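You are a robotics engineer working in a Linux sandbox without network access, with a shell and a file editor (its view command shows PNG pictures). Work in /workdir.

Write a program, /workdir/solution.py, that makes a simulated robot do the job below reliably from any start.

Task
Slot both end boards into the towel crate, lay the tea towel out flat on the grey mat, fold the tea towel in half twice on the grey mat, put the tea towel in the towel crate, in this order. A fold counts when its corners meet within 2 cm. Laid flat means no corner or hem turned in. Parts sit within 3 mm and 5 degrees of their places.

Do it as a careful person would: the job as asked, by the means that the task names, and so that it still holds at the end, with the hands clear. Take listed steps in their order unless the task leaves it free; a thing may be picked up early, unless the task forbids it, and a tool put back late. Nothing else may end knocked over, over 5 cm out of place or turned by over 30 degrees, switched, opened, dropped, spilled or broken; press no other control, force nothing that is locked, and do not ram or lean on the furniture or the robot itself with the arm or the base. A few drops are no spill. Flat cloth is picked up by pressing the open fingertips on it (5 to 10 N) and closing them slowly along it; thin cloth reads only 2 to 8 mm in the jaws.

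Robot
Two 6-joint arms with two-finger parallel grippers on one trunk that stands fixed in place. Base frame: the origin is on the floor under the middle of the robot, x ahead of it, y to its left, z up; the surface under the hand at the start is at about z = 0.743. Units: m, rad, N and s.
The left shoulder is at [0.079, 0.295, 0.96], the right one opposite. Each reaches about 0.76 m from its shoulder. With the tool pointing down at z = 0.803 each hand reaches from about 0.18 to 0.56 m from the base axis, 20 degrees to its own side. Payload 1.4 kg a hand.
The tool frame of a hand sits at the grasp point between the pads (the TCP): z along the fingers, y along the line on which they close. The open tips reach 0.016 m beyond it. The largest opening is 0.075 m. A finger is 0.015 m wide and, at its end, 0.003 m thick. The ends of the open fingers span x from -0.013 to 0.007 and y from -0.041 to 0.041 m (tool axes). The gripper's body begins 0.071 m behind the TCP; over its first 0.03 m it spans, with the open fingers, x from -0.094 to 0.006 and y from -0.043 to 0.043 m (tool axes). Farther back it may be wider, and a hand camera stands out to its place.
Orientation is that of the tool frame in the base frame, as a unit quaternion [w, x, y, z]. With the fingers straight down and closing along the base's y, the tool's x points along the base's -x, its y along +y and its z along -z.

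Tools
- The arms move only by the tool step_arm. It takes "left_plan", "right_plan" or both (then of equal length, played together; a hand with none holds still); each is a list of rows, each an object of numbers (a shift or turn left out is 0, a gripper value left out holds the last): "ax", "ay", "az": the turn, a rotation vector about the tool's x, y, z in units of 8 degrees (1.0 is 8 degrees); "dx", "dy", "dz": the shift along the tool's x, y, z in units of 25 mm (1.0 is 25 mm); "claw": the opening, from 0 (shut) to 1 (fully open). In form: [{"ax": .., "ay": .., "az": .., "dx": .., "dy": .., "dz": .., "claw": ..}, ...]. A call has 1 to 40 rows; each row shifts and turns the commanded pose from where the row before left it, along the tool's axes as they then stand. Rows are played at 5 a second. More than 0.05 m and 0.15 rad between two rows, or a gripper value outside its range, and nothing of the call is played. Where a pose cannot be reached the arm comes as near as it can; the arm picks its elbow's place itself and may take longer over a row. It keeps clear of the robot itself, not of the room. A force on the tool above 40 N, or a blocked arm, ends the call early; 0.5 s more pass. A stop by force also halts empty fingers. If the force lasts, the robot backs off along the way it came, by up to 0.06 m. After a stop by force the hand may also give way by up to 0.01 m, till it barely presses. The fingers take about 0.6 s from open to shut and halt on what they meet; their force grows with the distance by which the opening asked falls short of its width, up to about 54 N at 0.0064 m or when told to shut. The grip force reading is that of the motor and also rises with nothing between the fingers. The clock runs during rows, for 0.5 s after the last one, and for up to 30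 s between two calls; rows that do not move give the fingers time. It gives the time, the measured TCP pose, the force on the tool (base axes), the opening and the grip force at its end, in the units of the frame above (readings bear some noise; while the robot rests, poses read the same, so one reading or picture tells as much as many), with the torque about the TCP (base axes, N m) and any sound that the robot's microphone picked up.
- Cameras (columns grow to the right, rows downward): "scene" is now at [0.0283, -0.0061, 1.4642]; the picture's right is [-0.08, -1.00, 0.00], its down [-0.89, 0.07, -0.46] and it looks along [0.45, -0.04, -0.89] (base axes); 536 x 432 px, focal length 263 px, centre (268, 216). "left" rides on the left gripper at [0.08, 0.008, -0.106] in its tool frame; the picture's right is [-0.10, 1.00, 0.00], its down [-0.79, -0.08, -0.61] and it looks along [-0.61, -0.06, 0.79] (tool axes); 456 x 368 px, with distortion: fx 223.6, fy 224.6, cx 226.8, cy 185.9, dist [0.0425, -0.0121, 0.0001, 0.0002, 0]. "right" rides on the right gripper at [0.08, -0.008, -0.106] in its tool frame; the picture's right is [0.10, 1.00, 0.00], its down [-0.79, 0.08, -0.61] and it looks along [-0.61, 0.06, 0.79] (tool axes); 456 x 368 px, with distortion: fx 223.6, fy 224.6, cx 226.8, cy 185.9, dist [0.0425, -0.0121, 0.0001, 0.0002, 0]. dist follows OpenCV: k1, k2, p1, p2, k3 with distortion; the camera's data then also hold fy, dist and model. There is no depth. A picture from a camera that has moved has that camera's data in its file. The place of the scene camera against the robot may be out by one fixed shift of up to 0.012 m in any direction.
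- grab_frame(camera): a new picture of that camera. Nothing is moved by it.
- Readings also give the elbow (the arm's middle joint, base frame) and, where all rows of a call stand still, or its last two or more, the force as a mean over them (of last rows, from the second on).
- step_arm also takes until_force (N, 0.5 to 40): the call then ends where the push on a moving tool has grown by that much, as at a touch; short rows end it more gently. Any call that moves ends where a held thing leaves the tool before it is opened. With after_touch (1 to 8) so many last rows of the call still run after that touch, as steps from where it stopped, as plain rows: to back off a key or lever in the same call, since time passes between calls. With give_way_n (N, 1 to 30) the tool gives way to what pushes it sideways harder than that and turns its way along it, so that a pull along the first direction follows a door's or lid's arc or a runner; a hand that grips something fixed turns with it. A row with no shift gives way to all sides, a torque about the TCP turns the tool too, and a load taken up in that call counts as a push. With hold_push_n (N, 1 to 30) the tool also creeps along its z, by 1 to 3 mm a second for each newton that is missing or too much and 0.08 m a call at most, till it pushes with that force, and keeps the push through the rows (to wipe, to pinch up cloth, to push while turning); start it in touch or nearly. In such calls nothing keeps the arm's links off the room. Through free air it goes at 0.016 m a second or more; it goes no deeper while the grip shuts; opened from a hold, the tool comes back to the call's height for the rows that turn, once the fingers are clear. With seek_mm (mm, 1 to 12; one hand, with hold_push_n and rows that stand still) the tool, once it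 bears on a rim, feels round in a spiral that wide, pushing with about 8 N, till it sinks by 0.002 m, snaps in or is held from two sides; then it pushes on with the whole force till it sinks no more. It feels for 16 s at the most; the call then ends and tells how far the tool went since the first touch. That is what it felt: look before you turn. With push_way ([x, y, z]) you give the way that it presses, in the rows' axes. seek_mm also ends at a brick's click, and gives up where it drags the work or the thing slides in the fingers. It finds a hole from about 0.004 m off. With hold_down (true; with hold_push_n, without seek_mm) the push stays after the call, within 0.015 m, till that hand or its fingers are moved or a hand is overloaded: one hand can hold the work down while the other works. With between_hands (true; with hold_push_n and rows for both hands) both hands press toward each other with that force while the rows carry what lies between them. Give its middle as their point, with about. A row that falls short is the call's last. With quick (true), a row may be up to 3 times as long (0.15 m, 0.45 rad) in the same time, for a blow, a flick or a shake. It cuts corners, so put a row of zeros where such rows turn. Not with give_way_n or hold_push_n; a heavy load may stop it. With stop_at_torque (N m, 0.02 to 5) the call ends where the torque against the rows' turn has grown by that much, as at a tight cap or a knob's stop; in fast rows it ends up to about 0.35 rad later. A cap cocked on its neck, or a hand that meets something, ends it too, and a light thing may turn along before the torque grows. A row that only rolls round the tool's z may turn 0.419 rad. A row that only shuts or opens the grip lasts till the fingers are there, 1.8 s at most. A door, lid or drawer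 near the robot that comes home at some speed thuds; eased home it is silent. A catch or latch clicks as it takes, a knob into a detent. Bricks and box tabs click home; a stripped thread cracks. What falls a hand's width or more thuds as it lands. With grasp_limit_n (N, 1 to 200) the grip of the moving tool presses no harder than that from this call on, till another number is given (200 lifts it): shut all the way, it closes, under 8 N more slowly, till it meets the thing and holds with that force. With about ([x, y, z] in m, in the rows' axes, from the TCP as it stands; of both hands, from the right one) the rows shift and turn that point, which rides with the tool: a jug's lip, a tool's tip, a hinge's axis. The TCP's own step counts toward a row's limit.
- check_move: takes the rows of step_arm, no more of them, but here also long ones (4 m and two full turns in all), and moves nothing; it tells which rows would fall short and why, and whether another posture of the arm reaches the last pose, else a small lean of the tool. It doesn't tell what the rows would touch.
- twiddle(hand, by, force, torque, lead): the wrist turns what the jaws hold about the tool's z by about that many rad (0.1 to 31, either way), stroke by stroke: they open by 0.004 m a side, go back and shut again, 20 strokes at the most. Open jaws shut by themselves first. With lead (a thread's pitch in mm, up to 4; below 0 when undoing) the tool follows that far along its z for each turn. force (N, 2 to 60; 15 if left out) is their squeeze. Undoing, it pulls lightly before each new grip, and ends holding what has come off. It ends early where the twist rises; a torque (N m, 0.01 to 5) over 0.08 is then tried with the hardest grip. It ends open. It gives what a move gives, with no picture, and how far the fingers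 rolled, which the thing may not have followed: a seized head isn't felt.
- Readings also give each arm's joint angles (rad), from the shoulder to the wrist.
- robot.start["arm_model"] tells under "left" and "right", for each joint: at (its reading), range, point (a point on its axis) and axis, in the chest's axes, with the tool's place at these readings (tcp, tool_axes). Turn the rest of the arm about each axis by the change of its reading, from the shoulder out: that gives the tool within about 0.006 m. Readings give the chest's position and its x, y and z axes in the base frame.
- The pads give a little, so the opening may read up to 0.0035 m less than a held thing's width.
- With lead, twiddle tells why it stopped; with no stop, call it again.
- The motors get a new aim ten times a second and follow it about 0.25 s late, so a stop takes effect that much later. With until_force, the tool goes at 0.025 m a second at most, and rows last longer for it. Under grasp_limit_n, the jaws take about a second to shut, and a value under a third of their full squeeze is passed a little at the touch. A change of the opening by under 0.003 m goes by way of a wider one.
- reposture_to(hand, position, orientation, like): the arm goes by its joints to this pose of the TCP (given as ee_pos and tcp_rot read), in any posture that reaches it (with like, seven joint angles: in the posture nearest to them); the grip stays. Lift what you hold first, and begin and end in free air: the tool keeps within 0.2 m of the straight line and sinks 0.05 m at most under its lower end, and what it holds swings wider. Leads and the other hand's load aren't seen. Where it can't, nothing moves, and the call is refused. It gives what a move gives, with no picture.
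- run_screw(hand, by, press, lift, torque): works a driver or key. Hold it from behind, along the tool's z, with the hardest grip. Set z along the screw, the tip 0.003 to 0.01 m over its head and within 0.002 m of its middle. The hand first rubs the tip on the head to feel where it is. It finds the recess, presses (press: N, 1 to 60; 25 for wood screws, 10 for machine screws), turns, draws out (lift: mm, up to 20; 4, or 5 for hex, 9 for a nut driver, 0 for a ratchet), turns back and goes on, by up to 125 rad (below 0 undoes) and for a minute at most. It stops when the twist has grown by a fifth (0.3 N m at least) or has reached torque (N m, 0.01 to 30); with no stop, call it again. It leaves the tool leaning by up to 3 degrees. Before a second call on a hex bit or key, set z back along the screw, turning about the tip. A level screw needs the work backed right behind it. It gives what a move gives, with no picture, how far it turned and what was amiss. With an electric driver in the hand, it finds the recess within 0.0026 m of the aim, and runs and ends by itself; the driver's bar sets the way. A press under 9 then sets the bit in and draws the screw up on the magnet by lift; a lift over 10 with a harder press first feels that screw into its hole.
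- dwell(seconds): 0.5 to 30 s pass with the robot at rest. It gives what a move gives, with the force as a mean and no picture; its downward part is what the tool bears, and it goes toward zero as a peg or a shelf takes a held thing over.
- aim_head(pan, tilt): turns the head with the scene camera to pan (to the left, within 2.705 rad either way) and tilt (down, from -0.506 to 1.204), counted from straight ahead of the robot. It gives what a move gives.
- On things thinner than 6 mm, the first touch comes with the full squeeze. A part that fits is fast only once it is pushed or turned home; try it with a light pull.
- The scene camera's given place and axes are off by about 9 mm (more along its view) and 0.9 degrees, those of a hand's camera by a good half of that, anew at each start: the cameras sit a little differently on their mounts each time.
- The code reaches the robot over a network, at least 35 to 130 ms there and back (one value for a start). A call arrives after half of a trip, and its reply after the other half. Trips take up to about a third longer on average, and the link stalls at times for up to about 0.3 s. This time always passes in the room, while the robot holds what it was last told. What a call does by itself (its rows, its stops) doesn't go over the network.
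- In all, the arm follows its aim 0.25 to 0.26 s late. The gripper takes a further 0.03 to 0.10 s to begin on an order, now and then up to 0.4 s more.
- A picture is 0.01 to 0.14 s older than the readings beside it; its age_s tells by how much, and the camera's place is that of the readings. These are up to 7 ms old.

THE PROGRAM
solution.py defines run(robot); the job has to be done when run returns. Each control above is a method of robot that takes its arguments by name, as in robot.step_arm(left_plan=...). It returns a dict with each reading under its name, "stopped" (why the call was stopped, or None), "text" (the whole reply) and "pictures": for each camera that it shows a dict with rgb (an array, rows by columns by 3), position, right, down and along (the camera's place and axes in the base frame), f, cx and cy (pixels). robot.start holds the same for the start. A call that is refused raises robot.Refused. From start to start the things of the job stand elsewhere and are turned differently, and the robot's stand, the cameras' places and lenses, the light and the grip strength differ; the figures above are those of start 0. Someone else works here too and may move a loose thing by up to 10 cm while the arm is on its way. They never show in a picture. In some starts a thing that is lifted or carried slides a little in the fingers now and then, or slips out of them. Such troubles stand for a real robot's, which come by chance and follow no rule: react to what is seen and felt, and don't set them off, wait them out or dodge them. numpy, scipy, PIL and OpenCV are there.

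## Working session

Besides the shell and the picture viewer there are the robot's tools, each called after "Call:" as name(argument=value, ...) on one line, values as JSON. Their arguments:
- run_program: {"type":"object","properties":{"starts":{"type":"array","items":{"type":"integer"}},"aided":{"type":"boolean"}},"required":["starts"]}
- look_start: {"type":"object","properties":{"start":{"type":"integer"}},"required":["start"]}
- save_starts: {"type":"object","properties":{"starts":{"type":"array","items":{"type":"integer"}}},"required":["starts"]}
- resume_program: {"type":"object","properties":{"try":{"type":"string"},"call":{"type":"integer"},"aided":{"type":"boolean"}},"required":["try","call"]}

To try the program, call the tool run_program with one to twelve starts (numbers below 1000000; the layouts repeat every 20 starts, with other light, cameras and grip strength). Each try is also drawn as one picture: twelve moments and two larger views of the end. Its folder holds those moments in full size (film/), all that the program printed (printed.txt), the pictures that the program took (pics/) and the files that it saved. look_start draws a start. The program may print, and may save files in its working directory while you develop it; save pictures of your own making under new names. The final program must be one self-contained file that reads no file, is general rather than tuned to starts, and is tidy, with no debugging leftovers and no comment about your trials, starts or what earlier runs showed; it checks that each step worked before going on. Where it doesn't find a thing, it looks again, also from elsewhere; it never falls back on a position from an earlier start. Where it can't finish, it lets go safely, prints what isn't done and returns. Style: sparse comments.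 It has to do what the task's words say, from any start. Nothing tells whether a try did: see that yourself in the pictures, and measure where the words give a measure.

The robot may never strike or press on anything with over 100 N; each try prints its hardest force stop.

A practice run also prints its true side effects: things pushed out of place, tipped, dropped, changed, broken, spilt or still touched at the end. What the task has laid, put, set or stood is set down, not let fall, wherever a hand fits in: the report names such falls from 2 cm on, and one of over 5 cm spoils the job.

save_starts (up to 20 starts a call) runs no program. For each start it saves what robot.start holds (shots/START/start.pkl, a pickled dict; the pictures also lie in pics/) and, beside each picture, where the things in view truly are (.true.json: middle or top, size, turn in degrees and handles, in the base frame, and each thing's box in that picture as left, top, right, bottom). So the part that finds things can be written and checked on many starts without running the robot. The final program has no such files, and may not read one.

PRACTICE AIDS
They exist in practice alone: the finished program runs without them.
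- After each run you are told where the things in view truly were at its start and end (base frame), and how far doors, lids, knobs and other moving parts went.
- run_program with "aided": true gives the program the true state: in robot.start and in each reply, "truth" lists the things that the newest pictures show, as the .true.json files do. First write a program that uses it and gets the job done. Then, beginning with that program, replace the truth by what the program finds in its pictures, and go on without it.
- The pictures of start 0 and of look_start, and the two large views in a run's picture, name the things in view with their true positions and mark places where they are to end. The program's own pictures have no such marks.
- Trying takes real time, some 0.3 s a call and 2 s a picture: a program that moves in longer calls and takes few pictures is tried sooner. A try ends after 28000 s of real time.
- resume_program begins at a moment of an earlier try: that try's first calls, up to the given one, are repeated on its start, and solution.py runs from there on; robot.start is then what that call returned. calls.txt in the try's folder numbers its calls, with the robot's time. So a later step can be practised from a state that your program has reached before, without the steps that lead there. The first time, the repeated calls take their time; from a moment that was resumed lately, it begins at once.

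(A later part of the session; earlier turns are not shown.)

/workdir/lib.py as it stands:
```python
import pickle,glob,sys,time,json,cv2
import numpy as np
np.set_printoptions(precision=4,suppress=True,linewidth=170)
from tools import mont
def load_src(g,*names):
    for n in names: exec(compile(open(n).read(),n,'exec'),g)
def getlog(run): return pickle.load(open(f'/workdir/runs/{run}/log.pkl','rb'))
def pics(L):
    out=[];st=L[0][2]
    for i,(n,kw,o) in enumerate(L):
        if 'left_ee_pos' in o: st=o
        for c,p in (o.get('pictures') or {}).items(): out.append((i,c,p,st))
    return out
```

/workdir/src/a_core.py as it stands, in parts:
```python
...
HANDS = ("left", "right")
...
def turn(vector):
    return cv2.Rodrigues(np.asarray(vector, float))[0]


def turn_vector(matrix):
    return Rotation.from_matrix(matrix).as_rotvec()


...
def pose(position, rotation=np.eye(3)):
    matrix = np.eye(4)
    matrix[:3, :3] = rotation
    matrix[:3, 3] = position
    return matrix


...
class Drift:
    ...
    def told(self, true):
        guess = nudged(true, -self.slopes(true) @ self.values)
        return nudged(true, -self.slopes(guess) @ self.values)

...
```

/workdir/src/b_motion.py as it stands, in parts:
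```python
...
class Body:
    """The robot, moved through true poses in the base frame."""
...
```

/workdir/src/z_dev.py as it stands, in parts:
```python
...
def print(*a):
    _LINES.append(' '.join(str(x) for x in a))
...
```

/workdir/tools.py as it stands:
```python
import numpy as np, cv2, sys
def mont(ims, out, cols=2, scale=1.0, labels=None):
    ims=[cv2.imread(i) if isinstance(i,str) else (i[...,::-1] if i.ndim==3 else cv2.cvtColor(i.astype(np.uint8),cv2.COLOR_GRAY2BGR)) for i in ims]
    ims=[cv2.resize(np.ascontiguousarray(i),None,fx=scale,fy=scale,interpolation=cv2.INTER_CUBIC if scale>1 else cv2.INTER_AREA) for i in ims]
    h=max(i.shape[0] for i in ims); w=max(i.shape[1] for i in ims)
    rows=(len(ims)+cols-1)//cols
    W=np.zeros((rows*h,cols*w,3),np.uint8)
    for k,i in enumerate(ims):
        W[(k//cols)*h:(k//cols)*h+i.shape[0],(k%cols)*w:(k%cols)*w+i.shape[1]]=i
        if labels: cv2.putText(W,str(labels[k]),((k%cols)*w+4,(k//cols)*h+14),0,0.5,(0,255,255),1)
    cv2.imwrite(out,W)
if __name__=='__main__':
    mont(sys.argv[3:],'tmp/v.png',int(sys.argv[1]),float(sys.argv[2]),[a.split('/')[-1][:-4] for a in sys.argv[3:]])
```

```bash
cd /workdir && cut -c1-170 runs/012_start2/out.txt | head -14; cat > tmp/t11.py <<'E'
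from lib import *
load_src(globals(),'src/a_core.py','src/b_motion.py')
class R: pass
for s in (1,7):
    L=getlog(f'013_start{s}'); r=R(); r.start=L[0][2]; b=Body(r); C={h:b.told(h) for h in HANDS}
    for i,(n,kw,o) in enumerate(L[:48]):
        if 'left_ee_pos' not in o: continue
        b.state=o
        for h in ['right']:
            for p in kw.get(h+'_plan',[]): C[h]=C[h]@pose(np.array([p.get(k,0) for k in('dx','dy','dz')])*.025,turn(np.radians(8)*np.array([p.get(k,0) for k in('ax','ay','az')])))
            if i>15: print(s,i,len(kw.get(h+'_plan',[])),C[h][:3,3].round(2),((b.told(h)-C[h])[:3,3]*1000).round(1),np.degrees(turn_vector(b.told(h)[:3,:3]@C[h][:3,:3].T)).round(1),o[h+'_wrist_force'])
E
./py tmp/t11.py
```

```text
[25 32s] above ([-1, 0, 8], [0.1, 0.2, -0.1], [-7.0, 3.4, -0.1]) ([-1, -1, 9], [0.1, 0.3, -0.2], [2.1, -0.3, -1.7])
[26 33s] 5 ([-1, -1, 6], [0.1, -0.1, -0.1], [1.4, -0.4, 0.0]) ([0, 0, 7], [0.3, -0.0, -0.2], [-0.9, 0.6, 0.9])
[27 34s] 0 ([-1, 0, 4], [0.1, -0.1, -0.1], [0.1, 0.0, 2.2]) ([1, 0, 3], [0.4, -0.1, -0.2], [0.0, 0.1, 0.4])
[28 35s] -5 ([-1, -1, 4], [0.1, -0.1, -0.1], [0.8, -0.4, 3.3]) ([1, 1, -2], [0.4, -0.1, -0.3], [0.4, -0.8, 3.2])
[29 36s] -10 ([-1, 0, 4], [0.1, -0.1, -0.1], [1.4, -0.7, 5.8]) ([1, 0, -2], [0.4, -0.1, -0.1], [-1.6, 0.0, 6.8])
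[30 37s] -15 ([-1, -1, 3], [-0.0, 0.0, -0.2], [-5.1, 3.5, 7.7]) ([1, 0, -3], [0.4, -0.1, -0.1], [-3.8, -0.5, 11.9])
[31 39s] dwell ([-1, -1, 4], [-0.0, -0.0, -0.2], [-2.5, 1.5, 6.4]) ([1, 0, -3], [0.3, -0.1, -0.1], [-3.5, 0.1, 12.5])
[32 40s] shut ([3, -1, 4], [-0.4, -0.9, -0.3], [-2.1, 1.6, 5.4]) ([3, 0, -3], [0.4, -0.4, -0.1], [-2.4, -0.1, 10.2])
[33 41s] up ([1, 0, 5], [-0.2, -0.3, -0.3], [0.6, 0.0, -2.4]) ([-3, -2, 9], [-0.1, 0.4, -0.1], [2.0, 0.7, -2.8])
[36 50s] hp ([2, -4, 3], [0.2, -1.0, 0.2], [-2.4, 1.5, 5.5]) ([3, 0, -2], [0.2, -0.3, -0.1], [-0.4, -0.1, 3.1])
[37 51s] up10 ([2, -4, 4], [0.2, -1.1, 0.2], [3.9, -1.7, 1.8]) ([0, -1, 2], [0.1, 0.4, -0.3], [3.2, 0.6, -2.8])
[38 52s] up10 ([0, -4, 4], [0.2, -0.7, 0.2], [-6.3, 3.6, -0.8]) ([-1, -1, 11], [0.1, 0.4, -0.3], [0.5, -0.5, -4.2])
[39 53s] up10 ([-4, 0, 10], [0.7, 0.6, -0.2], [-0.3, -0.3, -1.7]) ([-2, -1, 21], [0.0, 0.2, -0.3], [2.8, 0.1, -2.6])
[43 60s] above ([1, 0, 9], [-0.0, -0.0, -0.1], [1.1, -0.1, -0.1]) ([0, 0, 10], [0.1, -0.0, 0.1], [-1.5, -0.1, 0.0])
1 16 11 [ 0.5  -0.17  0.92] [-2.6 -0.   0.7] [-0.1  0.   0.1] [-2.5, -0.7, 0.8]
1 19 7 [ 0.4  -0.42  0.92] [ 2.   0.5 -3. ] [ 0.2 -0.3 -0.3] [5.8, -1.3, 2.0]
1 22 3 [ 0.5  -0.44  0.92] [ 1.  -0.6  2.7] [ 0.  -0.7 -0.1] [-6.5, 1.1, -1.1]
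1 25 9 [ 0.2  -0.56  0.98] [ 0.3 -2.1 -0.2] [-0.3  0.   0.1] [2.1, -3.6, 0.0]
1 27 0 [ 0.2  -0.56  0.98] [ 0.1 -1.  -0.6] [-0.2  0.   0.1] [1.3, -1.9, 0.5]
1 29 0 [ 0.2  -0.56  0.98] [-0.1 -1.1 -0.6] [-0.2  0.   0.1] [1.1, -0.5, 0.5]
1 30 0 [ 0.2  -0.56  0.98] [-0.  -0.8 -0.6] [-0.2  0.   0.1] [0.3, -1.1, 0.1]
1 31 0 [ 0.2  -0.56  0.98] [-0.  -0.8 -0.6] [-0.2  0.   0.1] [1.1, -1.9, -0.2]
1 32 0 [ 0.2  -0.56  0.98] [-0.4 -0.8 -0.6] [-0.2  0.   0.1] [0.3, -0.4, -1.3]
1 34 0 [ 0.2  -0.56  0.98] [ 0.2 -0.6 -0.6] [-0.2  0.   0.2] [0.7, -2.3, 0.3]
1 36 22 [0.44 0.07 0.82] [ 0.5 -0.5  1.3] [0.1 0.  0.1] [-9.4, -9.6, -1.0]
1 38 4 [0.43 0.07 0.78] [0.5 0.9 5.6] [ 0.6 -0.3 -0. ] [0.5, 0.7, 1.3]
1 39 1 [0.43 0.07 0.77] [-0.2  0.6  1.8] [ 0.2  0.  -0.1] [-3.9, -3.5, -0.6]
1 40 1 [0.43 0.07 0.77] [1.8 1.  1.9] [ 0.3 -0.1 -0.4] [7.2, 8.4, -1.6]
1 41 1 [0.43 0.07 0.77] [-1.8 -1.7 -5.4] [-0.5  0.5 -0.2] [3.4, 3.0, -0.2]
1 42 10 [0.43 0.07 0.76] [ 2.6  6.6 10.8] [ 1.4 -0.9 -0. ] [0.9, 1.9, 3.2]
1 43 3 [0.43 0.07 0.79] [-3.  -0.1 -7.8] [-0.1  0.6  0.1] [-1.3, -2.4, -0.7]
1 44 14 [ 0.49 -0.2   1.14] [-0.2 -1.  -2.7] [-0.1  0.7 -0.9] [0.9, 1.2, 0.6]
1 45 1 [ 0.49 -0.22  1.15] [ 0.  -0.5 -4. ] [-0.1  0.8 -0.9] [4.1, 1.6, 3.4]
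1 46 1 [ 0.49 -0.23  1.15] [-0.7  7.6 -2.6] [1.  0.7 0.3] [-6.7, 0.5, -7.2]
1 47 1 [ 0.49 -0.22  1.15] [-1.4  1.7 -0.4] [0.7 0.4 0.1] [2.1, 0.2, 2.3]
7 16 11 [ 0.5  -0.17  0.92] [-2.5  0.5  1.1] [-0.1 -0.1  0.4] [3.8, 0.3, 1.2]
7 19 13 [ 0.19 -0.56  0.97] [-0.2 -1.3 -0.8] [ 0.1 -0.1 -0.2] [-0.5, 1.9, -2.0]
7 21 0 [ 0.19 -0.56  0.97] [ 0.1 -1.6 -0.8] [ 0.  -0.1 -0.1] [0.6, -1.2, 0.1]
7 23 0 [ 0.19 -0.56  0.97] [-0.  -1.6 -0.8] [ 0.  -0.1 -0.1] [0.4, -0.4, 0.1]
7 24 0 [ 0.19 -0.56  0.97] [-0.  -1.5 -0.8] [ 0.  -0.1 -0.1] [0.7, -1.7, 0.5]
7 25 0 [ 0.19 -0.56  0.97] [-0.  -1.5 -0.8] [ 0.  -0.1 -0.1] [0.4, -2.0, -0.4]
7 26 0 [ 0.19 -0.56  0.97] [-0.  -1.5 -0.8] [ 0.  -0.1 -0.1] [1.6, -0.9, 0.6]
7 27 0 [ 0.19 -0.56  0.97] [-0.2 -1.4 -0.8] [ 0.  -0.1 -0.1] [0.6, -0.4, 0.1]
7 28 0 [ 0.19 -0.56  0.97] [-0.3 -1.4 -0.8] [ 0.  -0.1 -0.1] [1.2, -1.0, 0.5]
7 29 0 [ 0.19 -0.56  0.97] [-0.2 -1.3 -0.8] [ 0.  -0.1 -0.1] [0.4, -0.9, 0.8]
7 31 0 [ 0.19 -0.56  0.97] [-0.3 -1.2 -0.8] [ 0.  -0.1 -0.1] [-0.1, -1.1, 0.3]
7 33 0 [ 0.19 -0.56  0.97] [-0.3 -1.2 -0.8] [ 0.  -0.1 -0.1] [0.6, -0.5, -0.1]
7 35 21 [0.55 0.01 0.82] [ 0.4 -1.1  5.8] [ 0.3 -0.4  0. ] [1.1, 0.9, 2.6]
7 37 4 [0.55 0.02 0.77] [ 1.6 -2.3  5.3] [0.3 0.1 0.2] [3.4, 3.3, 1.6]
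7 38 1 [0.54 0.02 0.77] [ 0.8 -2.4  2.1] [0.2 0.3 0. ] [-1.4, -2.6, 0.8]
7 39 1 [0.55 0.02 0.78] [-0.1 -3.4 -2.7] [ 0.1  0.5 -0.2] [-7.2, -4.8, 0.5]
7 40 1 [0.55 0.02 0.78] [ 1.  -1.9 -1.6] [ 0.1  0.4 -0.3] [-3.4, -1.9, -0.9]
7 41 10 [0.55 0.02 0.75] [ 6.3  2.3 13.2] [ 0.8 -1.3 -0.3] [-0.1, -1.0, 3.4]
7 42 3 [0.55 0.02 0.79] [-3.  -3.6 -9.9] [-0.6  0.6 -0.4] [0.1, -0.5, -1.1]
7 43 14 [ 0.49 -0.25  1.15] [ 0.9  0.4 -3.7] [0.  0.7 0.2] [-5.5, 0.3, -5.9]
7 44 1 [ 0.49 -0.27  1.15] [ 0.1  0.9 -3.6] [0.1 0.7 0.2] [6.7, 0.7, 6.3]
7 45 1 [ 0.49 -0.28  1.15] [-0.4  3.  -3.1] [0.4 0.7 0.4] [-6.5, 0.8, -5.8]
7 46 1 [ 0.49 -0.3   1.15] [-0.   8.1 -1.7] [1.4 0.3 1.2] [-7.6, 3.5, -6.9]
7 47 1 [ 0.49 -0.29  1.15] [ 0.1  3.2 -4.3] [1.1 0.8 0.9] [2.4, -0.6, 2.2]
```

```bash
cd /workdir && cat > tmp/t12.py <<'E'
from lib import *
ims=[];lab=[]
for s in range(10):
    P=pics(getlog(f'013_start{s}')); p=[p for p in P if p[1]=='scene'][1]
    ims.append(cv2.resize(p[2]['rgb'][200:290,80:200],None,fx=2.6,fy=2.6,interpolation=cv2.INTER_CUBIC)); lab.append(str(s))
for s in range(10):
    P=pics(getlog(f'013_start{s}')); p=[p for p in P if p[1]=='left'][1 if s<7 else 4]
    ims.append(cv2.resize(p[2]['rgb'][:342],ims[0].shape[1::-1],interpolation=cv2.INTER_AREA)); lab.append(str(s))
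mont(ims,'tmp/v.png',5,1,lab)
E
./py tmp/t12.py
```

```text
(no output)
```

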